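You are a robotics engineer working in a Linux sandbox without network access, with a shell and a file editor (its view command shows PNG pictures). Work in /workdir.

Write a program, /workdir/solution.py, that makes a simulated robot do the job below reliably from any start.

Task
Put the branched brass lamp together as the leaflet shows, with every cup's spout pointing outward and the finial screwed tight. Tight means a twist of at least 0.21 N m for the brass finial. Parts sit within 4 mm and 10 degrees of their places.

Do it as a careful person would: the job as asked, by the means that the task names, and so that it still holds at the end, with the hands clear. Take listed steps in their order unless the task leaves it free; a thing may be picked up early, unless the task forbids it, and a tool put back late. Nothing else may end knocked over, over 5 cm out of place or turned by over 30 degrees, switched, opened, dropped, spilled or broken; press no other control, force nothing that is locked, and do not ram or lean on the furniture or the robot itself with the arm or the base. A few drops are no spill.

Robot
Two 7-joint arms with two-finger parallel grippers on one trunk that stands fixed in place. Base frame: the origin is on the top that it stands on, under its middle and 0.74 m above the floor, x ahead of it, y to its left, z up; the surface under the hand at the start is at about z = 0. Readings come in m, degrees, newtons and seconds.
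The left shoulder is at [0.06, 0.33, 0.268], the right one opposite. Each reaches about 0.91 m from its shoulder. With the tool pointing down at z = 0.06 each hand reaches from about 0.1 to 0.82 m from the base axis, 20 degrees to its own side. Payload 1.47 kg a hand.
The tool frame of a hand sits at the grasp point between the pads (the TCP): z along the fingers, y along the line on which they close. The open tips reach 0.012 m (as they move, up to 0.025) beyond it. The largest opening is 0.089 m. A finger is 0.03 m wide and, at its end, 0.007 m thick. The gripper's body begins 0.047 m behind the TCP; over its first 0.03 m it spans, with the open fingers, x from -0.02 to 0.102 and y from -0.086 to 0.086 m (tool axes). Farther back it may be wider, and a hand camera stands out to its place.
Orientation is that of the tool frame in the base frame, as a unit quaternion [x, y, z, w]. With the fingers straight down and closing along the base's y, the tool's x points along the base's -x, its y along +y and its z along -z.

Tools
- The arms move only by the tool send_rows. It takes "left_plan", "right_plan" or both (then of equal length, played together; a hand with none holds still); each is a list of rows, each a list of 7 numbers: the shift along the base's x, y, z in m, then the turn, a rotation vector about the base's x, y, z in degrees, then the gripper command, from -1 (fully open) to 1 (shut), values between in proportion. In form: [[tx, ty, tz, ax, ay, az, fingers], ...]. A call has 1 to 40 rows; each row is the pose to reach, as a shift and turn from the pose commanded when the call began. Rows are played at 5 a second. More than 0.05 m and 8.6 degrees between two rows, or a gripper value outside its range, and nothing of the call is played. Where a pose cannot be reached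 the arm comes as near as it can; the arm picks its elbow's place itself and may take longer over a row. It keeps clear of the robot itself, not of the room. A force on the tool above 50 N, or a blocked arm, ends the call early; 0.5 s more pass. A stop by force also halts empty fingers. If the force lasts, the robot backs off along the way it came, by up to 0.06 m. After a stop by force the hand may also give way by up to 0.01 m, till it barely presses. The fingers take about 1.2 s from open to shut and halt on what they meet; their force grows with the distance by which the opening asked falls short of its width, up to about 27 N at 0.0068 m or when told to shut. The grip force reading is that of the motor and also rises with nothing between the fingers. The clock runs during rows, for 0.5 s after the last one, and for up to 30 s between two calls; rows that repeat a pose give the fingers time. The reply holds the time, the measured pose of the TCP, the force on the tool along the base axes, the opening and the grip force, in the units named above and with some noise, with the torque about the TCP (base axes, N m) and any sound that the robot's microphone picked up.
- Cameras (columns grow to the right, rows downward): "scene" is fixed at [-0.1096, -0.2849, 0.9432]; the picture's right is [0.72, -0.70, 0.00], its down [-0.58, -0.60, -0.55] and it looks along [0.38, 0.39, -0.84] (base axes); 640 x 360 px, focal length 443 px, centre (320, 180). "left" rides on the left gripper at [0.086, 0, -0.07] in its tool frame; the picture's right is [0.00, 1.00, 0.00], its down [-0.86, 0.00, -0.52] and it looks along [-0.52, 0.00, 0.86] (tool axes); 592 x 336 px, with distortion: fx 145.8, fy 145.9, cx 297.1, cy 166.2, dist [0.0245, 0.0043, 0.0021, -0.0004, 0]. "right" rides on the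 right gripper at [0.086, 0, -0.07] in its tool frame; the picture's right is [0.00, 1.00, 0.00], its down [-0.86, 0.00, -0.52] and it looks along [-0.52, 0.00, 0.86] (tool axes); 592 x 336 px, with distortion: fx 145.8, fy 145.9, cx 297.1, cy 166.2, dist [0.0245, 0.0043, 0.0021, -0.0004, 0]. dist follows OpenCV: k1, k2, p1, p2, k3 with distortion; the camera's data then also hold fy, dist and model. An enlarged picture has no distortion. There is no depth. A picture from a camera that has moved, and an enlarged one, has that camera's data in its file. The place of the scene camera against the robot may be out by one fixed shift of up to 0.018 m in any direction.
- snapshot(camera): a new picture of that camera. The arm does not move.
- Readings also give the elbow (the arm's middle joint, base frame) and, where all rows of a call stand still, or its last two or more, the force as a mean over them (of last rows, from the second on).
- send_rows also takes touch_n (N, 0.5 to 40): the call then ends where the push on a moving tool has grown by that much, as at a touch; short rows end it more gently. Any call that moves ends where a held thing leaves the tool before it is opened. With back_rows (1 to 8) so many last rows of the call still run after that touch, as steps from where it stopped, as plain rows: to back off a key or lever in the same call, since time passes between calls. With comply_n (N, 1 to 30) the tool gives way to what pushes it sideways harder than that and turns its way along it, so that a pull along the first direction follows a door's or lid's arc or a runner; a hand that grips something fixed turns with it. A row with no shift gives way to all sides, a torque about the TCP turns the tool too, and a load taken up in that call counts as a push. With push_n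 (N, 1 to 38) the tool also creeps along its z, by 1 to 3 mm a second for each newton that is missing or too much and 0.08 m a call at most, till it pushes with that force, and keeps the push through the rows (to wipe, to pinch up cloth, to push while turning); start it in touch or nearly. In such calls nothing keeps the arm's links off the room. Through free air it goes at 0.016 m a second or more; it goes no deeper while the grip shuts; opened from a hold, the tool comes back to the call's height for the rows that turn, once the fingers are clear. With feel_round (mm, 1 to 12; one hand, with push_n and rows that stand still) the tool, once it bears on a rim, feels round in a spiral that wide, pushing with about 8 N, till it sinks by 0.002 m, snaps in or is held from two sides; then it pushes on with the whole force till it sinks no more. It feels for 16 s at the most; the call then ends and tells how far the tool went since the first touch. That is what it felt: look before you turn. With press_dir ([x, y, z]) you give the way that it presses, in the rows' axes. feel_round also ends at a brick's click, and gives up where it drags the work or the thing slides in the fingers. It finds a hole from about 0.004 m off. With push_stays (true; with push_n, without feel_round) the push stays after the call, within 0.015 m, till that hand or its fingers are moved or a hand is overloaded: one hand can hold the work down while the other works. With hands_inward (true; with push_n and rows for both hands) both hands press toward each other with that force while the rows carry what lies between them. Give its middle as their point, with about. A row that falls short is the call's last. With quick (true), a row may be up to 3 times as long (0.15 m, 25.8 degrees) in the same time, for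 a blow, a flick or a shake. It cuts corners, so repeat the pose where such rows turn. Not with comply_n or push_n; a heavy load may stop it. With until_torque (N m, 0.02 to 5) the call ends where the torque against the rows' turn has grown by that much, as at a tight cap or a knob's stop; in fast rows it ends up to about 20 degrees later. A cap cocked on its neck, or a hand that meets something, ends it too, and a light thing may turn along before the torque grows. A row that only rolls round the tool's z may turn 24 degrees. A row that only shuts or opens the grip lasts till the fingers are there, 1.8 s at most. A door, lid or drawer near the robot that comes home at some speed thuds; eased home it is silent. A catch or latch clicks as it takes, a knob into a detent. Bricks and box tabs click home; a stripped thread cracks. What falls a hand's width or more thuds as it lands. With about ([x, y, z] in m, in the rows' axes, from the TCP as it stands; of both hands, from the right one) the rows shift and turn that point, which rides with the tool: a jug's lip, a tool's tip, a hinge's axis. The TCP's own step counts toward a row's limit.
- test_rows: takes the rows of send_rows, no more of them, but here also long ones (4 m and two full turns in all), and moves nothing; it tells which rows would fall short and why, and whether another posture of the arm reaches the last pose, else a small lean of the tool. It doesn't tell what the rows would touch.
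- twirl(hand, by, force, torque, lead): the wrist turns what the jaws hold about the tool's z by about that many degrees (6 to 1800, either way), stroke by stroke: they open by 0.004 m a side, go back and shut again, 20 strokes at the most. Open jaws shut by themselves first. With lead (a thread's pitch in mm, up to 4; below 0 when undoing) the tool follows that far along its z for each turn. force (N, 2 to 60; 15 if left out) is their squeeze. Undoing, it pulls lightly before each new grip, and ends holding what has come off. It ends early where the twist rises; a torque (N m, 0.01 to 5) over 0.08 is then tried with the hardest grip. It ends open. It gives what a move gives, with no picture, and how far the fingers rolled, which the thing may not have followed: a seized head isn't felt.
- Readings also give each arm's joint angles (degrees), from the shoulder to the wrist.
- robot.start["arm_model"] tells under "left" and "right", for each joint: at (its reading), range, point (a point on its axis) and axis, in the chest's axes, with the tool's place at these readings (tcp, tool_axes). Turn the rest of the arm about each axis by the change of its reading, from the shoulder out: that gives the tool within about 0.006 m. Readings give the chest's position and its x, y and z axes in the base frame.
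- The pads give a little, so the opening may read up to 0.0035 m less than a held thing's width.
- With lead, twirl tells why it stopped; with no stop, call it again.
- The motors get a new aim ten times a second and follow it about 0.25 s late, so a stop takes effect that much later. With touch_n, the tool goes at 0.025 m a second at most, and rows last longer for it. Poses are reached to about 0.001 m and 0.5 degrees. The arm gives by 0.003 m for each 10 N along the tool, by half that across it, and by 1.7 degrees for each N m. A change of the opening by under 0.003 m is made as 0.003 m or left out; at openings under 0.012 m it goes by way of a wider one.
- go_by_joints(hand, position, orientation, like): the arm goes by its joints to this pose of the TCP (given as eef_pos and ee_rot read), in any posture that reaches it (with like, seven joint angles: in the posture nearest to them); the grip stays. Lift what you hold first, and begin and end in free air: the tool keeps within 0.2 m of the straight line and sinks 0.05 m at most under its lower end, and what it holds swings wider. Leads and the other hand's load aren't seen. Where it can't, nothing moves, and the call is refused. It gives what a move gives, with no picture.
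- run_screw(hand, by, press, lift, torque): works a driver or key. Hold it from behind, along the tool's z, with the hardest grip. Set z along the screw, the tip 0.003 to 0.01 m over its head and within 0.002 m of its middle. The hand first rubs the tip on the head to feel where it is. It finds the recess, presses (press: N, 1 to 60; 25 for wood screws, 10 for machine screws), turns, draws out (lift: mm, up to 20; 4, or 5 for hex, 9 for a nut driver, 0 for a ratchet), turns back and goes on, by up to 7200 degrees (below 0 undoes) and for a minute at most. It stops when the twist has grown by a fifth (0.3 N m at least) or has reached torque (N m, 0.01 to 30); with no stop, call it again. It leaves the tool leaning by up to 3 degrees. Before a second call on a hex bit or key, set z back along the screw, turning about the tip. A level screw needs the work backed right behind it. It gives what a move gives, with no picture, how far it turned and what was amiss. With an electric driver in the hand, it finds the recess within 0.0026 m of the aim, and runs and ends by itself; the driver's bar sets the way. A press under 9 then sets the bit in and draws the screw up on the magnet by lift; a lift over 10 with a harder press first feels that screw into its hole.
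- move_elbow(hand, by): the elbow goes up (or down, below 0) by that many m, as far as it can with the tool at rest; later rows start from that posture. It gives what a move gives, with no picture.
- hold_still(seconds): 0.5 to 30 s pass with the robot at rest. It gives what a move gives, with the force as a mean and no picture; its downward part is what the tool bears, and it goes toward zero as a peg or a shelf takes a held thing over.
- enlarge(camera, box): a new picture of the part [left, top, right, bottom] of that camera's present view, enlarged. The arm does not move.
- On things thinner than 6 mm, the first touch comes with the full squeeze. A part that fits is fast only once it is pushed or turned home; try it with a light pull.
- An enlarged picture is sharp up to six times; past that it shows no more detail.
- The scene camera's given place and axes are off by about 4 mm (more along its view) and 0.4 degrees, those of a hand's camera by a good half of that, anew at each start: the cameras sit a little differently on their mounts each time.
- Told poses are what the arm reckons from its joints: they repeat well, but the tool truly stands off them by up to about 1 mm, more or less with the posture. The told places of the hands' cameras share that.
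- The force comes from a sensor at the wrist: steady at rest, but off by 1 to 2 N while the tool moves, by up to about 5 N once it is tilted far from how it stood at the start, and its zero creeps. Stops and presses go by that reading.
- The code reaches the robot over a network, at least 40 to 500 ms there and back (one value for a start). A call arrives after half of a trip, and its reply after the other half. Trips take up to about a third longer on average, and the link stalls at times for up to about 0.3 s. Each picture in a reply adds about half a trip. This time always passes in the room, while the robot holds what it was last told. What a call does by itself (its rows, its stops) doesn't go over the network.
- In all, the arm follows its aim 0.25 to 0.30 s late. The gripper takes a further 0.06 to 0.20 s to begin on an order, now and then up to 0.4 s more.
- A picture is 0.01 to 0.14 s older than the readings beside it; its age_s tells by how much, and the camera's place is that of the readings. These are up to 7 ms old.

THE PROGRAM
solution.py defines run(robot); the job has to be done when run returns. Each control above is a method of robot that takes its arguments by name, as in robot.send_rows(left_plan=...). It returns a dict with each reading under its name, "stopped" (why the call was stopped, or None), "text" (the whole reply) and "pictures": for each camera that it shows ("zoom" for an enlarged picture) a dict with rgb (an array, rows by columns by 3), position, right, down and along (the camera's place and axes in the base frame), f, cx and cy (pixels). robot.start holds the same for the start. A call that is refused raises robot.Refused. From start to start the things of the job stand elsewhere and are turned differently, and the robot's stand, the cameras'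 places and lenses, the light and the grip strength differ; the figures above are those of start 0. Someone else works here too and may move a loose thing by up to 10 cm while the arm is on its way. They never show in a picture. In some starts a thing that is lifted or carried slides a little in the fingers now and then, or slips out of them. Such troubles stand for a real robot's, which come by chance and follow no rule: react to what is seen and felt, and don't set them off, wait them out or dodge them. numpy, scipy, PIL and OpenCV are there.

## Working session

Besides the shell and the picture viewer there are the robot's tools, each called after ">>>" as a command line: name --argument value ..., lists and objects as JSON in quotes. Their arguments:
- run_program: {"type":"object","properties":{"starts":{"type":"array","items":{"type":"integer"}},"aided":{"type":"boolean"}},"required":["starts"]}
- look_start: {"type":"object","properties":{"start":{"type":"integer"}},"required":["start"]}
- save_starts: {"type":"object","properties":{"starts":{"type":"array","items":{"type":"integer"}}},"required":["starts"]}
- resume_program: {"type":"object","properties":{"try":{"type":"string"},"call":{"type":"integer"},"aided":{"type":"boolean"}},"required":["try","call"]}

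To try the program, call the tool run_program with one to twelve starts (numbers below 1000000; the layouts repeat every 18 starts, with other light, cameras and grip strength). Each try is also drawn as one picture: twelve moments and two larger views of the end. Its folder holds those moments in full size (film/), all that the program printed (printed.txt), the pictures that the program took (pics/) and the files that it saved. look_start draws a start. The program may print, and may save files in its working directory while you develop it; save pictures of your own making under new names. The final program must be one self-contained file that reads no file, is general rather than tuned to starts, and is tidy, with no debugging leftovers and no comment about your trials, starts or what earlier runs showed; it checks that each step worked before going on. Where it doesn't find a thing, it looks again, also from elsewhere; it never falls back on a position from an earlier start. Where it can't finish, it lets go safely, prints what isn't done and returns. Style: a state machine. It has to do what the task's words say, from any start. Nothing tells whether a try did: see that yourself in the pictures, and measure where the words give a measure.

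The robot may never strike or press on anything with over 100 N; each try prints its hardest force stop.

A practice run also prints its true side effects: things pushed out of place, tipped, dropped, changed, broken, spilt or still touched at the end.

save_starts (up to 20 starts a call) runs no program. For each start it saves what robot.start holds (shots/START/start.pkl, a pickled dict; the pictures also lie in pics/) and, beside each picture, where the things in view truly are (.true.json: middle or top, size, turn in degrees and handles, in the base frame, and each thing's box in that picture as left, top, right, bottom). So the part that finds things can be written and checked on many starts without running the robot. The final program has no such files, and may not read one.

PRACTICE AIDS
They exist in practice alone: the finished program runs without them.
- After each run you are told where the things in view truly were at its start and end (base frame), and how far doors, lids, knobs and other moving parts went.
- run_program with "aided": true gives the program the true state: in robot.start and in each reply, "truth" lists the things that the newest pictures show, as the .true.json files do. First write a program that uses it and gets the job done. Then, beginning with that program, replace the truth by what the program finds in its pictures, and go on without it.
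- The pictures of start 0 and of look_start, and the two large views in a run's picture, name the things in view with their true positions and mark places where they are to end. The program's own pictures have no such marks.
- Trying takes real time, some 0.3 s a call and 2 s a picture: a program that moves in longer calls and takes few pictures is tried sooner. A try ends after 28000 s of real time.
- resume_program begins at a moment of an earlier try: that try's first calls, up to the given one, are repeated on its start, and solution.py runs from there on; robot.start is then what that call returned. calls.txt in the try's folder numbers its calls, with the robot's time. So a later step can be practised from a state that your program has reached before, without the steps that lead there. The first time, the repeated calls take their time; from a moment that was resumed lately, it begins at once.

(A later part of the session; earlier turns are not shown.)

```bash
cd /workdir; cat src/30*.py src/65*.py
```

```text
# ---------------------------------------------------------------- the gripper and the things, in mm

MOUNT = Pose([0.086, 0, -0.07], turn(EY, -31.17) @ turn(UP, 90))


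def tip_reach(width):
    """How far the fingertips stand beyond the TCP at an opening."""
    return float(np.interp(width / MM, [0, 15, 30, 45, 60, 75, 88.8], [24.6, 25.1, 24.8, 23.4, 21, 17.1, 12.2])) * MM


def rounded(x, y, corner):
    """The outline of a rectangle with rounded corners."""
    centres = [(x[1] - corner, y[1] - corner), (x[0] + corner, y[1] - corner),
               (x[0] + corner, y[0] + corner), (x[1] - corner, y[0] + corner)]
    return [(u + corner * np.cos(a), v + corner * np.sin(a))
            for k, (u, v) in enumerate(centres) for a in np.radians(90 * k + np.array([0, 30, 60, 90]))]


def fingers(width):
    tip = tip_reach(width) / MM
    pieces = []
    for side in (-1, 1):
        for half, z, y, corner in [(14.7, (tip - 44.8, tip - 1.4), (0, 2.2), 2.7),
                                   (15, (tip - 46, tip + 0.1), (2.2, 7.35), 2.15),
                                   (8.2, (tip - 50, tip - 10), (7.35, 13.7), 3.2)]:
            pieces.append(loft([[(u, side * (width / MM / 2 + face), v) for u, v in rounded((-half, half), z, corner)]
                                for face in y]))
    return Shape(pieces, crease=120)


def hand_boxes(width):
    """Boxes round the hand, in its tool frame: four for the fingers, then the rest."""
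    tip, gap = tip_reach(width) / MM, width / MM / 2
    wide = max(63, gap + 42)
    boxes = [((-x, x), sorted((side * (gap + y[0]), side * (gap + y[1]))), z) for x, y, z in
             [(15, (0, 7.4), (tip - 46, tip)), (8.2, (7.4, 13.7), (tip - 46, tip - 10)),
              (14, (0, 22), (tip - 52, tip - 36))] for side in (-1, 1)]
    boxes += [((-20, 20), (-wide, wide), (-80, min(tip - 50, -47))), ((-30, 30), (-50, 50), (-80, -47)),
              ((-20, 20), (gap + 14, wide), (-50, tip - 50)), ((-20, 20), (-wide, -gap - 14), (-50, tip - 50)),
              ((-45, 45), (-63, 63), (-170, -80)), ((-57, -30), (-19, 19), (-120, -79)),
              ((76, 111), (-13, 13), (-100, -64)), ((35, 90), (-13, 13), (-130, -84))]
    return np.array(boxes) * MM


def bored(profile, n=40):
    """A turned part with a bore for the rod, chamfered below."""
    return lathe([(4.55, 1.2), (5.75, 0), *profile, (4.55, profile[-1][1]), (4.55, 1.3)], n)


def spout(a, r, z):
    return 9.8 * np.exp(-np.abs(wrap(np.degrees(a))) / 14.65) * np.clip((z - 16.7) / 15.6, 0, 1) ** 1.26 * (r > 12)


def dish_points(a, r, z):
    return 8.2 * np.exp(-np.abs((np.degrees(a) + 36) % 72 - 36) / 6.4) * np.clip((z - 5) / 9.2, 0, 1) * (r > 30)


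def rod(start):
    return lathe([(3.8, z) for z in np.linspace(start, 235.1, 5)] + [(2.65, 236)], 24)


def tray(side, holders):
    """A tray with two bars on one side and round holders for the cups."""
    rings = [[(x, y, z) for x, y in rounded((d - 135, 135 - d), (d - 145, 145 - d), 16 - d)]
             for d, z in [(1, 0), (0, 12), (3, 12), (4, 4)]]
    return Shape([loft(rings), box((-105, 35), sorted((14 * side, 36 * side)), (4, 25.5)),
                  box((-105, 35), sorted((80 * side, 96 * side)), (4, 17.5)),
                  *[lathe([(16, 4), (16, 19)], 24, at) for at in holders]])


class Hold:
    """Where a part can be gripped: a point (x, z), the width there and how far the fingertips go past it.

    The part is round about its z there, unless across gives the direction in which the fingers have to close.
    spins are the turns of the hand about that z, each with a price.
    """

    def __init__(self, x, z, width, depth, across=EY, spins=None):
        self.point, self.width, self.depth = np.array([x, 0, z]) * MM, width * MM, depth * MM
        self.axes = swing(EY, across)
        self.spins = spins or dict.fromkeys(range(0, 360, 15), 0)


class Kind:
    """A sort of thing.

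    symmetry: how often it looks alike in a turn (0: round); seat: its height on the rod;
    lean: how many degrees the hand may lean while it fits the part.
    """

    def __init__(self, name, shape, symmetry=0, seat=None, holds=(), lean=55, spacing=0.003):
        self.name, self.shape, self.symmetry = name, shape, symmetry
        self.seat, self.holds, self.lean = seat, holds, lean
        self.cloud = shape.cloud(spacing)


ROD_TOP = 0.236
THREAD_PITCH = 1.25
TRAY_FLOOR = 0.004
HOLES = [Pose(20 * MM * (towards(a) + UP), turn(UP, a)) for a in range(0, 360, 60)]
HOLE_RIM = 4.2 * MM * np.array([(1, 1, 0), (-1, 1, 0), (-1, -1, 0), (1, -1, 0)])
SOCKET = Pose(np.array([75.9, 0, 17]) * MM)
MAKESHIFT = {0: 3, 180: 3}

FOOT = Kind('foot', Shape([lathe([(73.6, 0), (73.6, 5.2), (70.7, 7.6), (65.5, 8.3), (63.6, 12.8), (55.9, 14.8),
                                  (27.8, 23.4), (19.9, 32.4), (21.2, 34.5), (19, 40)], 72), rod(39)]), spacing=0.004)
THICK_STEM = Kind('thick stem', Shape([bored([(18, 0), (17.7, 4.1), (12.2, 7.4), (12.5, 9.3), (20.7, 17), (20.7, 28.9),
                                              (12, 38.3), (11.6, 41.5), (16.8, 45.8), (17.1, 50)])]),
                  seat=0.040, holds=[Hold(0, 23, 41.4, 10)])
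HUB = Kind('hub', Shape([bored([(26, 0), (29, 3), (29, 19.4), (28.4, 20)], 48)], [h(HOLE_RIM) / MM for h in HOLES]),
           symmetry=6, seat=0.090, holds=[Hold(0, 11.5, 58, 6)])
SLIM_STEM = Kind('slim stem', Shape([bored([(12.3, 0), (12.4, 5.8), (8.9, 10.1), (10.3, 31.7), (15.7, 41.4),
                                            (15.6, 52.2), (10.5, 56.5), (11, 60)])]),
                 seat=0.110, holds=[Hold(0, 47, 31.4, 11)])
ARM = Kind('arm', Shape([sweep([(0.4, 4), (1.1, 11.3), (2, 15.7), (3.5, 18.5), (6, 21), (14.1, 24.7), (17.8, 25.4),
                                (21.7, 24.8), (25.6, 23.2), (28.8, 20), (35.6, 8.3), (38, 4.4), (41.7, 1.5),
                                (45.1, -0.2), (65, -4.3), (68, -4.5), (70.9, -3.3), (73.6, -0.8), (74.9, 3.3),
                                (75.8, 12.3)]),
                         sweep([(0, -15), (0, 0.5)], 3.87, 3.9, 0.5), box((-4.1, 7.9), (-4.5, 4.5), (0, 4.5)),
                         lathe([(6.2, 12), (11.4, 17.2), (11.4, 30.9), (9.45, 30.9), (9.45, 17)], 32, (75.9, 0))],
                        crease=60),
           symmetry=1, lean=25, spacing=0.0025,
           holds=[Hold(75.9, 24, 22.8, 9, spins={side + off: abs(off) / 20 for side in (90, 270)
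                                                 for off in (-30, -15, -5, 0, 5, 15, 30)}),
                  Hold(30, 17, 7.7, 10, spins=MAKESHIFT),
                  Hold(33.5, 11.6, 10.7, 4, across=(0.79, 0, 0.62), spins=MAKESHIFT),
                  Hold(1.9, -2, 12, 3.5, across=EX, spins=MAKESHIFT),
                  Hold(72, 11.2, 39.4, 3, across=UP, spins=MAKESHIFT)])
CUP = Kind('cup', Shape([lathe([(7, 0), (8, 1), (8, 16.7), (19.2, 21.9), (20.7, 25.9), (20.7, 32.3), (18.7, 32.3),
                                (18.2, 25.9), (10, 21.9)], 72, bulge=spout)]),
           symmetry=1, holds=[Hold(0, 29, 41.4, 9), Hold(0, 7, 16, 6)], lean=25)
RING = Kind('ring', Shape([bored([(11.4, 0), (20.6, 2.8), (20.5, 11.3), (10.4, 14)])]),
            seat=0.170, holds=[Hold(0, 7, 41, 5.5)])
DISH = Kind('dish', Shape([lathe([(4.55, 1.2), (5.75, 0), (20, 0), (42, 5), (48.3, 14.2), (46.1, 14.2), (40, 6),
                                  (12.25, 4), (12.25, 24), (4.55, 24), (4.55, 1.3)], 90, bulge=dish_points)]),
            symmetry=5, seat=0.184, holds=[Hold(0, 15, 24.5, 7)])
BEAD = Kind('bead', Shape([bored([(10, 0), (14.2, 3.4), (14.2, 12.7), (10.2, 16)])]),
            seat=0.208, holds=[Hold(0, 8, 28.4, 5.5)])
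FINIAL = Kind('finial', Shape([lathe([(4.55, 10), (4.55, 1.2), (5.75, 0), (11.1, 0), (11, 5), (16, 11.2),
                                      (15.9, 23.5), (7.1, 34.4), (8.9, 40.7), (1.5, 63.3)])], crease=35),
              seat=0.224, holds=[Hold(0, 17, 32, 9)], lean=1)
LEAFLET_ORDER = [THICK_STEM, HUB, SLIM_STEM, *6 * [ARM], *6 * [CUP], RING, DISH, BEAD, FINIAL]

ROD_TIP = Kind('tip of the rod', Shape([rod(205)]))
TRAYS = [Kind('tray', tray(1, [(-94.3, -108), (-94.3, -35), (-27.4, -40)])),
         Kind('tray', tray(-1, [(-94.3, 108), (-94.3, 35), (-27.4, 70)]))]
HOLDER = Kind('cup holder', Shape([lathe([(16, 0), (16, 15)])]))
LEAFLET = Kind('leaflet', Shape([loft([[(0, y, 3), (149, y, 261), (195, y, 0)] for y in (-210, 210)])]), spacing=0.008)
WALL = Kind('wall', Shape([box((195, 200), (-900, 900), (0, 700))]), spacing=0.025)
POST = Kind('post', Shape([lathe([(50, 0), (50, 110)]),
                           loft([[(x + dx, y, z) for x, y in rounded((-25, 25), (-25, 25), 20)]
                                 for dx, z in [(0, 110), (-180, 800)]])]), spacing=0.008)
PEDESTAL = Kind('pedestal', Shape([lathe([(64, 0), (64, 12), (48, 16), (50, 180), (50, 320)])]), spacing=0.006)
SHOULDER = Kind('shoulder', Shape([loft([[(x, y, z) for x, y in rounded((-135, 135), (-75, 75), 60)]
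                                         for z in (170, 430)])]), spacing=0.008)


class Thing:
    def __init__(self, kind, pose):
        self.kind, self.pose = kind, pose

    @property
    def middle(self):
        return self.pose(self.kind.shape.middle)

    @property
    def body(self):
        return self.kind.shape, self.pose

    @property
    def points(self):
        return self.pose(self.kind.cloud)


# ---------------------------------------------------------------- planning

FAR = 0.03
LINK_RADIUS = 0.068
RUN_UP, PUSH = 0.02, 0.035


def box_gaps(points, boxes):
    """How far the nearest of the points is from each box, up to FAR; below 0 inside."""
    points = points[np.all((points > boxes[..., 0].min(0) - FAR) & (points < boxes[..., 1].max(0) + FAR), axis=1)]
    beyond = [np.abs(points[:, k] - boxes[:, k].mean(1)[:, None]) - np.diff(boxes[:, k]) / 2 for k in range(3)]
    return np.maximum(np.maximum(beyond[0], beyond[1]), beyond[2]).min(1, initial=FAR)


def way_up(pose):
    """Upward, as far as that lies in the plane of the finger pads."""
    return unit(UP - pose.R[:, 1] * pose.R[2, 1])


class Space:
    """What stands in the way of a hand and its arm."""

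    def __init__(self, hand, things, floor, other):
        points = np.vstack([thing.points for thing in things])
        self.points = points[points[:, 2] > TRAY_FLOOR + 0.002]
        self.tree = cKDTree(self.points)
        self.hand, self.floor = hand, floor
        self.other = cKDTree(other)

    def hand_gaps(self, pose, width, shifts=np.zeros((1, 3))):
        """The room round the fingers and round the rest of the hand, for each shift of a pose."""
        boxes = hand_boxes(width)
        lowest = pose.p[2] + (boxes * pose.R[2, :, None]).min(2).sum(1) - self.floor(pose.p)
        local = (self.points[np.abs(self.points[:, 1] - pose.p[1]) < 0.21] - pose.p) @ pose.R
        for shift in shifts:
            gaps = np.minimum(box_gaps(local - shift @ pose.R, boxes), lowest + shift[2])
            yield gaps[:4].min(), gaps[4:].min()

    def arm_gap(self, joints):
        balls = self.hand.balls(joints).reshape(-1, 3)
        things = self.tree.query(balls, distance_upper_bound=0.2)[0].min() - LINK_RADIUS
        return min(things, balls[:, 2].min() - LINK_RADIUS, self.other.query(balls)[0].min() - 2.4 * LINK_RADIUS)

    def crowding(self, pose, joints, width, least=0.0012):
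        """A price for how tight it is at a pose and on the way up from it; endless where that is blocked."""
        lifts = np.array([0, 0.012, 0.025, 0.045, 0.07, 0.1, 0.14, 0.18])
        shifts = np.outer(np.minimum(lifts, 0.06), way_up(pose)) + np.outer(np.maximum(lifts - 0.06, 0), UP)
        room = np.full(2, FAR)
        for gaps in self.hand_gaps(pose, width, shifts):
            room = np.minimum(room, gaps)
            if room[0] < least or room[1] < least + 0.002:
                return np.inf
        arm = self.arm_gap(joints)
        if arm < 4 * least:
            return np.inf
        return float((np.maximum(1 - np.r_[room, arm] / [0.005, 0.016, 0.04], 0) ** 2) @ [3, 3, 3])

    def ladder(self, pose, joints, heights):
        """For each height, the pose raised to it or as near to it as the arm can go, with its joint angles."""
        for z in heights:
            raised = Pose([*pose.p[:2], z], pose.R)
            if 0 < z - pose.p[2] < 0.04:
                found, reached = self.hand.chain.solve([raised], [joints])
                if reached[0] and found[0, 3] > 30 and self.arm_gap(found) > 0.005:
                    pose, joints = raised, found[0]
            yield pose, joints

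    def passage(self, postures):
        """The least room round the arm, the hand and its load on the way through some postures."""
        path = np.vstack([np.linspace(a, b, int(np.abs(b - a).max() / 3) + 2) for a, b in zip(postures, postures[1:])])
        room = self.arm_gap(path)
        for p, R in zip(*self.hand.chain.forward(path)[:2]):
            room = min(room, *next(self.hand_gaps(Pose(p, R), max(self.hand.width, 0.03))))
            if self.hand.held:
                load = (Pose(p, R) * self.hand.grasp)(self.hand.held.kind.cloud[::5])
                room = min(room, self.tree.query(load, distance_upper_bound=FAR)[0].min())
        return room


class Stance:
    """A pose of a hand, the joint angles for it and a price for how awkward it is."""

    def __init__(self, pose, joints, price, number):
        self.pose, self.joints, self.price, self.number = pose, joints, price, number
        self.hold, self.place = None, None


def stances(hand, poses, prices=0.0):
    """Stances for those of the poses that point downward and are in reach, the cheapest first."""
    if not poses:
        return []
    p, R = np.array([pose.p for pose in poses]), np.array([pose.R for pose in poses])
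    lean = np.degrees(np.arccos(np.clip(-R[:, 2, 2], -1, 1)))
    usable = np.flatnonzero(lean < 58)
    if not len(usable):
        return []
    prices = prices + 0.5 * (lean / 40) ** 2
    for pose in hand.failed:
        prices = prices + 2 * (np.linalg.norm(p - pose.p, axis=1) < 0.03) * ((R * pose.R).sum((1, 2)) > 2.8)
    joints, reached = hand.chain.solve([poses[k] for k in usable])
    prices = prices[usable] + (((joints - [0, 10, 0, 100, 0, 85, 0]) / [130, 95, 80, 65, 110, 72, 175]) ** 4).sum(1)
    return [Stance(poses[usable[k]], joints[k], prices[k], usable[k]) for k in np.argsort(prices)
            if reached[k] and joints[k, 5] > 8]


class Grip:
    """A pose of the tool in the frame of a part. Grips of one family differ only by their spin."""

    def __init__(self, hold, aside, share, lean, spin):
        R = hold.axes @ facing(spin, lean)
        self.pose = Pose(hold.point + R @ [-aside, 0, share * hold.depth - tip_reach(hold.width)], R)
        self.hold, self.family = hold, (hold, aside, share, lean)
        self.lean = angle(R[:, 2], -UP)
        self.price = hold.spins[spin] + 40 * abs(aside) + 1.8 * (1 - share)


@lru_cache(maxsize=None)
def grips(kind):
    """The ways to grip a part; a finial that is gripped from straight above has to lie on the tool's axis."""
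    shifts = [(aside, share) for aside in (0, 0.008, -0.008) for share in (1, 0.6)] + [(0.011, 0.45), (-0.011, 0.45)]
    return [Grip(hold, aside, share, lean, spin) for hold in kind.holds for aside, share in shifts
            for lean in range(-180, 180, 10) for spin in hold.spins if not (kind is FINIAL and aside and not lean)]


@lru_cache(maxsize=None)
def only_pads_touch(kind, grip):
    gaps = box_gaps(grip.pose.inv()(kind.cloud), hand_boxes(grip.hold.width))
    return gaps[:4].min() > -0.0008 and gaps[4:].min() > 0.004


def plan_placing(space, hold, grasp, places, lean, bound=np.inf, least=0.0012):
    """The best stance in which a part held so is at one of the places, or None."""
    best = None
    if angle(grasp.R[:, 2], -UP) <= lean:
        for stance in stances(space.hand, [place * grasp.inv() for place in places]):
            if stance.price >= bound:
                break
            stance.price += space.crowding(stance.pose, stance.joints, hold.width + JAW_ROOM, least)
            if stance.price < bound:
                stance.place, best, bound = places[stance.number], stance, stance.price
    return best


def plan_picking(before, after, thing, places, lean, bound):
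    """The best stance in which to take a thing so that it can be put at one of the places, or None."""
    kind, best, tried = thing.kind, None, {}
    any_spin = kind.seat and all(place.tilt < 1 for place in places)
    choices = [grip for grip in grips(kind) if grip.lean <= lean and places]
    for stance in stances(before.hand, [thing.pose * grip.pose for grip in choices],
                          np.array([grip.price for grip in choices])):
        grip = choices[stance.number]
        key = grip.family if any_spin else grip
        if stance.price >= bound:
            break
        if (key in tried and tried[key] is None) or not only_pads_touch(kind, grip):
            continue
        stance.price += before.crowding(stance.pose, stance.joints, grip.hold.width + JAW_ROOM)
        if stance.price < bound and key not in tried:
            tried[key] = plan_placing(after, grip.hold, grip.pose.inv(), places, lean,
                                      bound - stance.price * (not any_spin))
        if tried.get(key) and stance.price + tried[key].price < bound:
            stance.price += tried[key].price
            stance.hold, best, bound = grip.hold, stance, stance.price
    return best


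def plan_pushing(before, after, thing, bound):
    """The best stance from which the shut fingers can push a thing toward more room, or None."""
    def cramped(place):
        return np.exp(-np.linalg.norm(level(after.points - place), axis=1) / 0.03).sum()

    points = thing.points
    low, top = points[:, 2].min(), points[:, 2].max()
    pushes = []
    for way in map(towards, range(0, 360, 30)):
        rough = np.mean([after.tree.query(points[::5] + t * PUSH * way)[0].min() < 0.002 for t in (0.3, 0.6, 1)])
        price = 3 * rough + 6 * cramped(thing.middle + PUSH * way) / cramped(thing.middle)
        for z in (0.6 * top + 0.4 * low, top - 0.005):
            beside = points[(points[:, 2] > z) & (np.abs((points - thing.middle) @ np.cross(UP, way)) < 0.015)]
            if len(beside):
                tip = Pose(level(thing.middle + (((beside - thing.middle) @ way).min() - RUN_UP) * way) + z * UP)
                pushes += [(tip * Pose(R=facing(azimuth, lean)) * Pose(-tip_reach(0) * UP), way, price)
                           for azimuth in range(0, 360, 30) for lean in (0, -25, 25, -45, 45)]
    best = None
    for stance in stances(before.hand, [push[0] for push in pushes], np.array([push[2] for push in pushes])):
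        if stance.price >= bound:
            break
        stance.price += before.crowding(stance.pose, stance.joints, 0, 0.003)
        end = stance.pose.shifted((RUN_UP + PUSH) * pushes[stance.number][1])
        if stance.price < bound and all(min(next(after.hand_gaps(pose, 0))) > 0.003 for pose in between(stance.pose, end, 6)):
            joints, reached = before.hand.chain.solve([end], [stance.joints])
            if reached[0] and after.arm_gap(joints) > 0.005:
                stance.place, best, bound = end, stance, stance.price
    return best


def open_to_slanted_grip(space, kind, places):
    """Some of the places at which a lying part can be gripped at a slant, from where it can be stood upright."""
    slanted = [grip for grip in grips(kind) if grip.hold is kind.holds[0] and 35 < grip.lean < 55]
    pairs = [(place, grip) for place in places for grip in slanted
             if abs(place.R[2] @ grip.pose.R[:, 1]) < 0.05 and only_pads_touch(kind, grip)]
    good = []
    for stance in stances(space.hand, [place * grip.pose for place, grip in pairs]):
        place, grip = pairs[stance.number]
        if len(good) < 16 and stance.price < 3 and place not in good:
            if space.crowding(stance.pose, stance.joints, grip.hold.width + JAW_ROOM, 0.003) < 3:
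                good.append(place)
    return good
```

```bash
cd /workdir; cat src/60*.py src/70*.py src/75*.py
```

```text
# ---------------------------------------------------------------- the robot

WIDEST = 0.089
JAW_ROOM = 0.011
PICTURE = np.array([592, 336])


class Trouble(Exception):
    """A step did not work out."""


def facing(azimuth, tilt=0.0):
    """Tool axes pointing down, the camera toward an azimuth; a positive tilt lowers the camera."""
    return turn(UP, azimuth) @ turn(EY, tilt) @ np.diag([1.0, -1, -1])


def between(start, goal, count):
    """Poses along the straight way to a goal."""
    spin = Rotation.from_matrix(goal.R @ start.R.T).as_rotvec()
    return [Pose(start.p + t * (goal.p - start.p), Rotation.from_rotvec(t * spin).as_matrix() @ start.R)
            for t in np.arange(1, count + 1) / count]


class Link:
    """Calls the robot and keeps its newest readings."""

    def __init__(self, robot):
        self.robot = robot
        self.readings = dict(robot.start)

    def __call__(self, control, **arguments):
        try:
            reply = getattr(self.robot, control)(**arguments)
        except self.robot.Refused as refusal:
            raise Trouble(f'{control} was refused: {refusal}') from None
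        self.readings.update(reply)
        return reply


class Hand:
    """One arm with its gripper and camera."""

    def __init__(self, link, name):
        self.link, self.name = link, name
        self.side = 1 if name == 'left' else -1
        start = link.readings
        chest = Pose(start['chest position'], square(np.transpose(start['chest axes'])))
        self.chain = Chain(start['arm_model'][name], chest)
        self.optics = start['pictures'][name]
        self.mount = MOUNT
        self.bias = np.zeros(3)
        self.opening = WIDEST
        self.held = None
        self.hold = None
        self.grasp = None
        self.failed = []

    def read(self, what):
        return np.array(self.link.readings[f'{self.name}_{what}'], float)

    @property
    def pose(self):
        return Pose(self.read('eef_pos') + self.bias, Rotation.from_quat(self.read('ee_rot')).as_matrix())

    @property
    def joints(self):
        return self.read('joint angles')

    @property
    def width(self):
        return float(self.read('width'))

    @property
    def empty(self):
        return self.width < 0.003

    def rows(self, poses, start):
        jaws = float(np.clip(1 - 2 * self.opening / WIDEST, -1, 1))
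        return {f'{self.name}_plan': [
            [*(pose.p - start.p).tolist(),
             *Rotation.from_matrix(pose.R @ start.R.T).as_rotvec(degrees=True).tolist(), jaws] for pose in poses]}

    def order(self, control, **arguments):
        """Give an order that moves the hand; returns why the robot stopped, if it did."""
        stopped = self.link(control, **arguments)['stopped']
        if self.held and (self.empty or 'left the tool' in (stopped or '')):
            raise Trouble(f'the {self.held.kind.name} slipped')
        return stopped

    def follow(self, poses, **options):
        start = self.pose
        for k in range(0, len(poses), 40):
            stopped = self.order('send_rows', **self.rows(poses[k:k + 40], start), **options)
            if stopped:
                return stopped
            start = poses[k:k + 40][-1]
        return None

    def line(self, goal, step):
        start = self.pose
        return between(start, goal, int(max(np.linalg.norm(goal.p - start.p) / step, start.degrees_to(goal) / 8)) + 1)

    def approach(self, goal, step=0.03):
        """Go straight toward a pose through free air; returns whether the arm could reach it."""
        stopped = self.follow(self.line(goal, step) + [goal])
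        if stopped:
            raise Trouble(f'the {self.name} arm was stopped: {stopped}')
        return np.linalg.norm(self.pose.p - goal.p) < 0.01

    def glide(self, goal, step=0.03):
        if not self.approach(goal, step):
            raise Trouble(f'the {self.name} hand fell short of its goal')

    def feel(self, goal, newtons, step=0.005):
        """Go straight toward a pose until something keeps pushing back; returns how far short the hand is."""
        way, short = unit(goal.p - self.pose.p), np.linalg.norm(goal.p - self.pose.p)
        for _ in range(5):
            stopped = self.follow(self.line(goal, step) + [goal], touch_n=newtons)
            before, short = short, float((goal.p - self.pose.p) @ way)
            if not stopped or short < 0.0005 or before - short < 0.001:
                break
        return short

    def swing_to(self, joints):
        """Go to a posture by the joints, in pieces short enough to keep to the expected way."""
        start = self.joints
        count = int(np.abs(joints - start)[:6].max() / 50) + 1
        for piece in np.linspace(start, joints, count + 1)[1:]:
            p, R = self.chain.forward(piece)[:2]
            stopped = self.order('go_by_joints', hand=self.name, position=p[0].tolist(), like=piece.tolist(),
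                                 orientation=Rotation.from_matrix(R[0]).as_quat().tolist())
            if stopped:
                raise Trouble(f'the {self.name} arm was stopped: {stopped}')

    def twirl(self, degrees, torque):
        """Turn what is between the fingers along its thread; returns whether the torque was reached, and the turn."""
        reply = self.link('twirl', hand=self.name, by=degrees, force=20, torque=torque,
                          lead=float(np.copysign(THREAD_PITCH, degrees)))
        self.opening = self.width
        return 'rose to the torque' in (reply['stopped'] or ''), abs(reply.get('fingers rolled', 0))

    def set_jaws(self, opening):
        self.opening = min(opening, WIDEST)
        self.follow([self.pose])

    def release(self):
        """Open the fingers clear of what they hold."""
        self.held = None
        self.set_jaws(self.hold.width + JAW_ROOM)

    def calibrate(self):
        """Find where the camera sits on the hand, from how it sees the fingers."""
        view = self.look(self.pose(corners((-0.018, 0.018), (-0.06, 0.06), (-0.03, 0.015))))
        view.fingers = []
        doubt = spread([0.003, 0.003, 0.005], [0.1, 0.1, 0.3], view.camera.R)
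        result = fit([view], fingers(self.width), view.tool, doubt, tries=100)
        if result.found > 0.45:
            self.mount = result.pose.inv() * view.camera
        return result.found > 0.45

    def match(self, view, guess, slide, degrees):
        """Fit the held part to a view; it may have slid and turned only as the pads allow."""
        across, along, view.load = view.tool.R[:, 1], guess.R @ self.hold.axes[:, 2], []
        axes = square(np.c_[np.cross(across, along), across, along])
        return fit([view], self.held.kind.shape, guess,
                   spread([slide, 0.0005, slide], [degrees / 4, degrees, degrees], axes))

    def regard(self, view):
        """Measure from a view how the held part lies in the fingers, however it has slid or swivelled."""
        part, kind = view.tool * self.grasp, self.held.kind
        slid = [part.shifted(-slide * UP) for slide in (-0.004, 0, 0.004, 0.008, 0.012)]
        swivelled = [guess.turned(turn(view.tool.R[:, 1], lean) @ turn(part.R[:, 2], spin), guess(self.hold.point))
                     for guess in slid[1::2] for lean in (0, -20, 20, -45, 45)
                     for spin in {ARM: (0, -20, 20, -40, 40), CUP: spins(CUP)}.get(kind, [0])]
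        result = self.match(view, part, 0.001, 1.5)
        for guesses, good in [(slid, 0.88), (swivelled, 0.86)]:
            if result.found < good:
                rough = best_fit(self.match(view, guess, 0.003, 6) for guess in guesses)
                result = best_fit([result, self.match(view, rough.pose, 0.002, 3)])
        TRACE('regard', self, view, result)
        if result.found < 0.65:
            raise Trouble(f'the {kind.name} is not seen in the fingers')
        self.grasp = view.tool.inv() * result.pose
        view.load = [(kind.shape, result.pose)]

    def find_load(self):
        """Look widely round the fingers for the held part; returns whether it is seen."""
        try:
            self.regard(self.look(self.pose(corners((-0.06, 0.06), (-0.1, 0.1), (-0.02, 0.09))), 2.5))
        except Trouble:
            return False
        return True

    @property
    def load(self):
        """The pose of the held part."""
        return self.pose * self.grasp

    def bringing(self, pose):
        """The tool pose that brings the held part to a pose."""
        return pose * self.grasp.inv()

    def balls(self, joints):
        """The middles of balls that cover the arm from its elbow on, for each posture."""
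        points = self.chain.forward(joints)[2]
        forearm = [points[:, 3] + t * (points[:, 4] - points[:, 3]) for t in np.linspace(0, 1, 7)]
        return np.stack(forearm + [points[:, 6]], 1)

    def look(self, points, least=2.0):
        """A picture of the points, enlarged at least so many times and pieced together if need be."""
        q = (self.pose * MOUNT).inv()(points)
        middle = np.array([self.optics['cx'], self.optics['cy']])
        pixels = np.clip(self.optics['f'] * q[:, :2] / np.maximum(q[:, 2:], 0.02) + middle, 0, PICTURE)
        low, high = pixels.min(0), pixels.max(0)
        overlap = 5
        counts = np.maximum(np.ceil((high - low - overlap) / (PICTURE / least - overlap)), 1).astype(int)
        size = PICTURE * max((((high - low - overlap) / counts + overlap) / PICTURE).max(), 1 / 6)
        span = np.minimum(counts * (size - overlap) + overlap, PICTURE)
        corner = np.clip((low + high - span) / 2, 0, PICTURE - span)
        tiles = []
        for place in np.ndindex(*counts):
            at = corner + (span - size) * place / np.maximum(counts - 1, 1)
            box = np.clip([at, at + size], 0, PICTURE).ravel().tolist()
            tiles.append(self.link('enlarge', camera=self.name, box=box)['pictures']['zoom'])
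        told = Pose(tiles[0]['position'], square(np.transpose([tiles[0][k] for k in ('right', 'down', 'along')])))
        tool = told * MOUNT.inv()
        self.bias = tool.p - self.read('eef_pos')
        view = View(*stitch(tiles), tool, self.mount, self.width)
        if self.held:
            view.load = [(self.held.kind.shape, tool * self.grasp)]
        return view


# ---------------------------------------------------------------- what is known of the table

class Table:
    """The things on the table; the foot and the parts that are fitted to it make up the lamp."""

    def __init__(self, shoulders):
        self.things = [Thing(POST, Pose())] + [Thing(PEDESTAL, Pose(level(p))) for p in shoulders]
        self.lamp = []

    def of(self, *kinds):
        return [thing for thing in self.things if thing.kind in kinds]

    def loose(self, *kinds):
        return [thing for thing in self.of(*kinds) if thing not in self.lamp]

    def fitted(self, *kinds):
        return [thing for thing in self.lamp if thing.kind in kinds]

    def forget(self, thing):
        self.things.remove(thing)
        self.lamp = [part for part in self.lamp if part is not thing]

    @property
    def foot(self):
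        return self.lamp[0]

    def floor(self, points):
        """The height of the table or of the tray under some points."""
        within = [np.all(np.abs(tray.pose.inv()(points)[..., :2]) < (0.135, 0.145), -1) for tray in self.of(*TRAYS)]
        return TRAY_FLOOR * np.any(within, 0)

    def ground(self, thing):
        """Raise a part that seems to be sunk into the floor; one that is alike both ways up counts as right way up."""
        if thing.kind in (RING, BEAD) and thing.pose.tilt > 90:
            thing.pose = thing.pose.turned(turn(thing.pose.R[:, 0], 180), thing.middle)
        points = thing.points
        thing.pose = thing.pose.shifted((self.floor(points) - points[:, 2]).max(initial=0) * UP)

    def seats(self, kind):
        """The poses in the lamp that are meant for a kind of part."""
        if kind is ARM:
            return [hub.pose * hole for hub in self.fitted(HUB) for hole in HOLES]
        if kind is CUP:
            return [arm.pose * SOCKET for arm in self.fitted(ARM)]
        return [Pose(level(self.foot.pose.p) + kind.seat * UP)]

    def places(self, kind):
        """The seats that are still open; a part on the rod may be turned in any way."""
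        if kind.seat:
            return [Pose(self.seats(kind)[0].p, turn(UP, spin)) for spin in range(0, 360, 15)]
        return [seat for seat in self.seats(kind)
                if all(np.linalg.norm(thing.pose.p - seat.p) > 0.01 for thing in self.fitted(kind))]

    def sits_right(self, kind, pose):
        return any(np.linalg.norm(level(pose.p - seat.p)) < 0.005 and -0.007 < pose.p[2] - seat.p[2] < 0.003
                   and (pose.tilt if kind.seat else pose.degrees_to(seat)) < 7.5 for seat in self.seats(kind))

    def covered(self, thing):
        """Whether a loose part lies on top of a thing."""
        points = thing.points
        plan = cKDTree(points[:, :2])
        for other in self.loose(*LEAFLET_ORDER):
            apart, nearest = plan.query(other.points[:, :2])
            over = apart < 0.0015
            if other is not thing and over.sum() > 3 and np.median(other.points[over, 2] - points[nearest[over], 2]) > 0:
                return True
        return False

    def neighbours(self, things):
        """The loose parts that lie close to some things, the closest first."""
        tree = cKDTree(np.vstack([thing.points for thing in things]))
        gaps = {other: tree.query(other.points)[0].min() for other in self.loose(*LEAFLET_ORDER) if other not in things}
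        return sorted((other for other in gaps if gaps[other] < 0.04), key=gaps.get)

    def measure(self, views, thing, doubt, guess=None, tries=40, slack=0.001):
        """Fit a thing to views in which the other things may hide it."""
        others = [other.body for other in self.things if other is not thing and other.kind is not WALL
                  and not (other.kind is FOOT and thing.kind is ROD_TIP)]
        result = fit(views, thing.kind.shape, guess or thing.pose, doubt, others, tries, slack * (len(views) > 1))
        TRACE('measure', thing, views, result)
        return result

    def refit(self, views, thing, loosely=True):
        """Correct the pose of a thing, which may also have rolled, tipped or spun; returns whether it is found."""
        upright = thing.pose.tilt < 3 and thing.kind is not ARM
        tight = spread([0.003, 0.003, 0.0007], [0.3, 0.3, 3]) if upright else spread([0.003, 0.003, 0.0015], 3)
        result = self.measure(views, thing, tight)
        if loosely and result.found < 0.96 and thing.kind in (CUP, HUB, DISH):
            doubt = tight + spread(0, [0, 0, 9], result.pose.R)
            result = best_fit([result] + [self.measure(views, thing, doubt, result.pose * Pose(R=turn(UP, spin)), 16)
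                                          for spin in spins(thing.kind)])
        if loosely and result.found < 0.75:
            result = best_fit([result, self.measure(views, thing, spread([0.004, 0.004, 0.003], 8))])
        if result.found > 0.62:
            thing.pose = result.pose
        return result.found > 0.62

    def move_lamp(self, to):
        shift = level(to - self.foot.pose.p)
        for thing in self.lamp:
            thing.pose = thing.pose.shifted(shift)

    def move_hub(self, pose):
        """Give the hub a new pose; its arms and cups go with it."""
        change = pose * self.fitted(HUB)[0].pose.inv()
        for thing in self.fitted(HUB, ARM, CUP):
            thing.pose = change * thing.pose

    def foot_guesses(self, zones):
        """Where the foot may stand: where it stood, else wherever the views show enough brass."""
        yield from [foot.pose.p for foot in self.fitted(FOOT)]
        guesses = [guess for views, low, high in zones
                   for guess in Hull(views, 'brass', low, high, self.of(LEAFLET)).guesses(FOOT, False)]
        yield from [thing.pose.p for _, thing in sorted(guesses, key=lambda guess: -guess[0])[:6]]

    def follow_lamp(self, zones, views):
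        """Find where the lamp stands and how its hub is turned; returns whether it was found."""
        before = [foot.pose.p for foot in self.fitted(FOOT)]
        for guess in self.foot_guesses(zones):
            if not self.lamp:
                self.lamp = [Thing(FOOT, Pose())]
                self.things.append(self.foot)
            self.move_lamp(guess)
            result = self.measure(showing(views, self.foot), self.foot, spread([0.004, 0.004, 0.002], [0.3, 0.3, 0]))
            if result.found > 0.7:
                self.move_lamp(result.pose.p)
                for hub in self.fitted(HUB):
                    self.follow_hub(views, hub.pose)
                return True
        for place in before:
            self.move_lamp(place)
        return False

    def follow_hub(self, views, start):
        def turn_hub(spin):
            self.move_hub(Pose(start.p, turn(UP, spin) @ start.R))
            return np.mean([self.measure(showing(views, part), part, spread(0.002, [0.3, 0.3, 2])).found
                            for part in self.fitted(HUB, ARM)])

        if turn_hub(0) < 0.8:
            turn_hub(max(sorted(range(-30, 30, 5), key=abs), key=turn_hub))

    def check_lamp(self, views):
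        """Strike off the fitted parts that are gone or askew, and take on those that have fallen into their places."""
        for thing in self.lamp[1:]:
            result = self.measure(showing(views, thing), thing, spread(0.002, [1, 1, 4]))
            askew = thing.kind is CUP and not self.sits_right(CUP, Pose(thing.pose.p, result.pose.R))
            if result.count > 60 and (result.found < 0.45 or askew):
                self.forget(thing)
        for kind in dict.fromkeys(LEAFLET_ORDER):
            for seat in self.places(kind)[:1 if kind.seat else 6]:
                if kind in lacking(LEAFLET_ORDER, self.things):
                    self.look_in_seat(views, kind, seat)
            if kind in lacking(LEAFLET_ORDER, self.lamp):
                break

    def look_in_seat(self, views, kind, seat):
        trials = [Thing(kind, seat * Pose(R=turn(UP, spin))) for spin in ([0] if kind is ARM else spins(kind))]
        doubt = spread(0.002, [1, 1, 3 if kind is ARM else 8])
        best = best_fit(self.measure(showing(views, trial), trial, doubt) for trial in trials)
        if best.found > 0.75:
            thing = Thing(kind, Pose(seat.p, best.pose.R))
            self.things.append(thing)
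            if self.sits_right(kind, thing.pose):
                self.lamp.append(thing)

    def spots(self, space, thing, R):
        """Poses at which a part, turned so or about the vertical from that, has free floor in easy reach."""
        edges = np.vstack([flat.points for flat in self.of(FOOT, *TRAYS)])
        low, high = edges.min(0) - [0.08, 0.18, 0], edges.max(0) + [0.14, 0, 0]
        grid = corners(np.arange(low[0], high[0], 0.01), np.arange(low[1], high[1], 0.01), [0])
        room = cKDTree(level(space.points[space.points[:, 2] < 0.1])).query(grid)[0]
        reach, from_lamp, away = (np.linalg.norm(level(grid - p), axis=1) for p in
                                  (space.hand.chain.point[0], self.foot.pose.p, thing.middle))
        merit = np.minimum(room, 0.08) - 0.3 * np.maximum(np.abs(reach - 0.42) - 0.1, 0) - 0.02 * away
        merit[(room < 0.03) | (from_lamp < 0.18) | (away < 0.03)] = -1
        centre = level(R @ thing.kind.shape.middle) + (thing.kind.cloud @ R[2]).min() * UP
        poses = []
        while merit.max() > -0.1 and len(poses) < 60:
            spot = grid[merit.argmax()]
            spot = spot + self.floor(spot) * UP
            merit[np.linalg.norm(level(grid - spot), axis=1) < 0.05] = -1
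            turned = [Pose(spot - centre, R).turned(turn(UP, spin), spot) for spin in range(0, 360, 30)]
            poses += [pose for pose in turned if space.tree.query(pose(thing.kind.cloud[::5]))[0].min() > 0.02]
        return poses


class Arms:
    """Both hands. One works at a time, while the other waits at its side."""

    def __init__(self, link):
        self.hands = [Hand(link, name) for name in ('left', 'right')]
        self.table = Table([hand.chain.point[0] for hand in self.hands])
        self.rest = {hand: stances(hand, [Pose([0.12, 0.86 * hand.side, 0.38], facing(85 * hand.side))])[0]
                     for hand in self.hands}

    def other(self, hand):
        return self.hands[hand is self.hands[0]]

    def space(self, hand, without=None):
        other = self.other(hand)
        shoulder, balls = other.chain.point[0], other.balls(self.rest[other].joints)[0]
        things = [thing for thing in self.table.things if thing is not without]
        return Space(hand, things + [Thing(SHOULDER, Pose(level(shoulder)))], self.table.floor,
                     np.vstack([np.linspace(shoulder, balls[0], 5), balls]))

    def route(self, hand, goal, joints, rise):
        """A pose above the hand, postures and a pose above the goal: no higher than is needed for plenty of room."""
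        start, space = hand.pose, self.space(hand)
        heights = max(start.p[2], goal.p[2]) + 0.03 * np.arange(-12, 12)
        most, best = 0.002, None
        for z, (top, first), (over, last) in zip(heights, space.ladder(start, hand.joints, heights * rise),
                                                 space.ladder(goal, joints, heights)):
            drawn_in = np.r_[(first[0] + last[0]) / 2, -25, 0, 110, 0, 95, (first[6] + last[6]) / 2]
            for postures in ([last], [drawn_in, last]):
                if heights[12] <= z <= 0.5 and most <= 0.024:
                    room = space.passage([first, *postures])
                    if room > most + 0.001:
                        most, best = room, (top, postures, over)
        if not best:
            raise Trouble(f'there is no free way for the {hand.name} hand')
        return best

    def travel(self, hand, goal, like=None):
        """Up, across by the joints and down to a pose."""
        joints, reached = hand.chain.solve([goal], None if like is None else [like])
        if not reached[0]:
            raise Trouble(f'the {hand.name} hand cannot reach its goal')
        top, postures, over = self.route(hand, goal, joints[0], True)
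        if top.p[2] > hand.pose.p[2] + 0.003 and not hand.approach(top):
            top, postures, over = self.route(hand, goal, joints[0], False)
        for posture in postures:
            hand.swing_to(posture)
        if over.p[2] > goal.p[2] + 0.003:
            hand.glide(goal)

    def park(self, hand):
        if np.abs(hand.joints - self.rest[hand].joints).max() > 10:
            self.travel(hand, self.rest[hand].pose)

    def send(self, hand, goal, like=None):
        self.park(self.other(hand))
        self.travel(hand, goal, like)

    def photograph(self, hand, round_number):
        """A zone: views of a hand's half of the table, from other places and farther out in each round."""
        dx, dy, z, wide = [(0, 0, 0.38, 0.72), (0.06, -0.15, 0.38, 0.8), (0.03, 0.1, 0.42, 0.85)][round_number % 3]
        box = [(0.02, 0.68), sorted((-0.12 * hand.side, wide * hand.side)), (0, 0.07)]
        views = []
        for x, y in [(0.414, 0.5), (0.214, 0.5), (0.214, 0.14), (0.414, 0.14)]:
            self.send(hand, Pose([x + dx, (y + dy) * hand.side, z], facing(0)))
            views.append(hand.look(corners(*box), 3.3))
        return views, *np.transpose(box)
```

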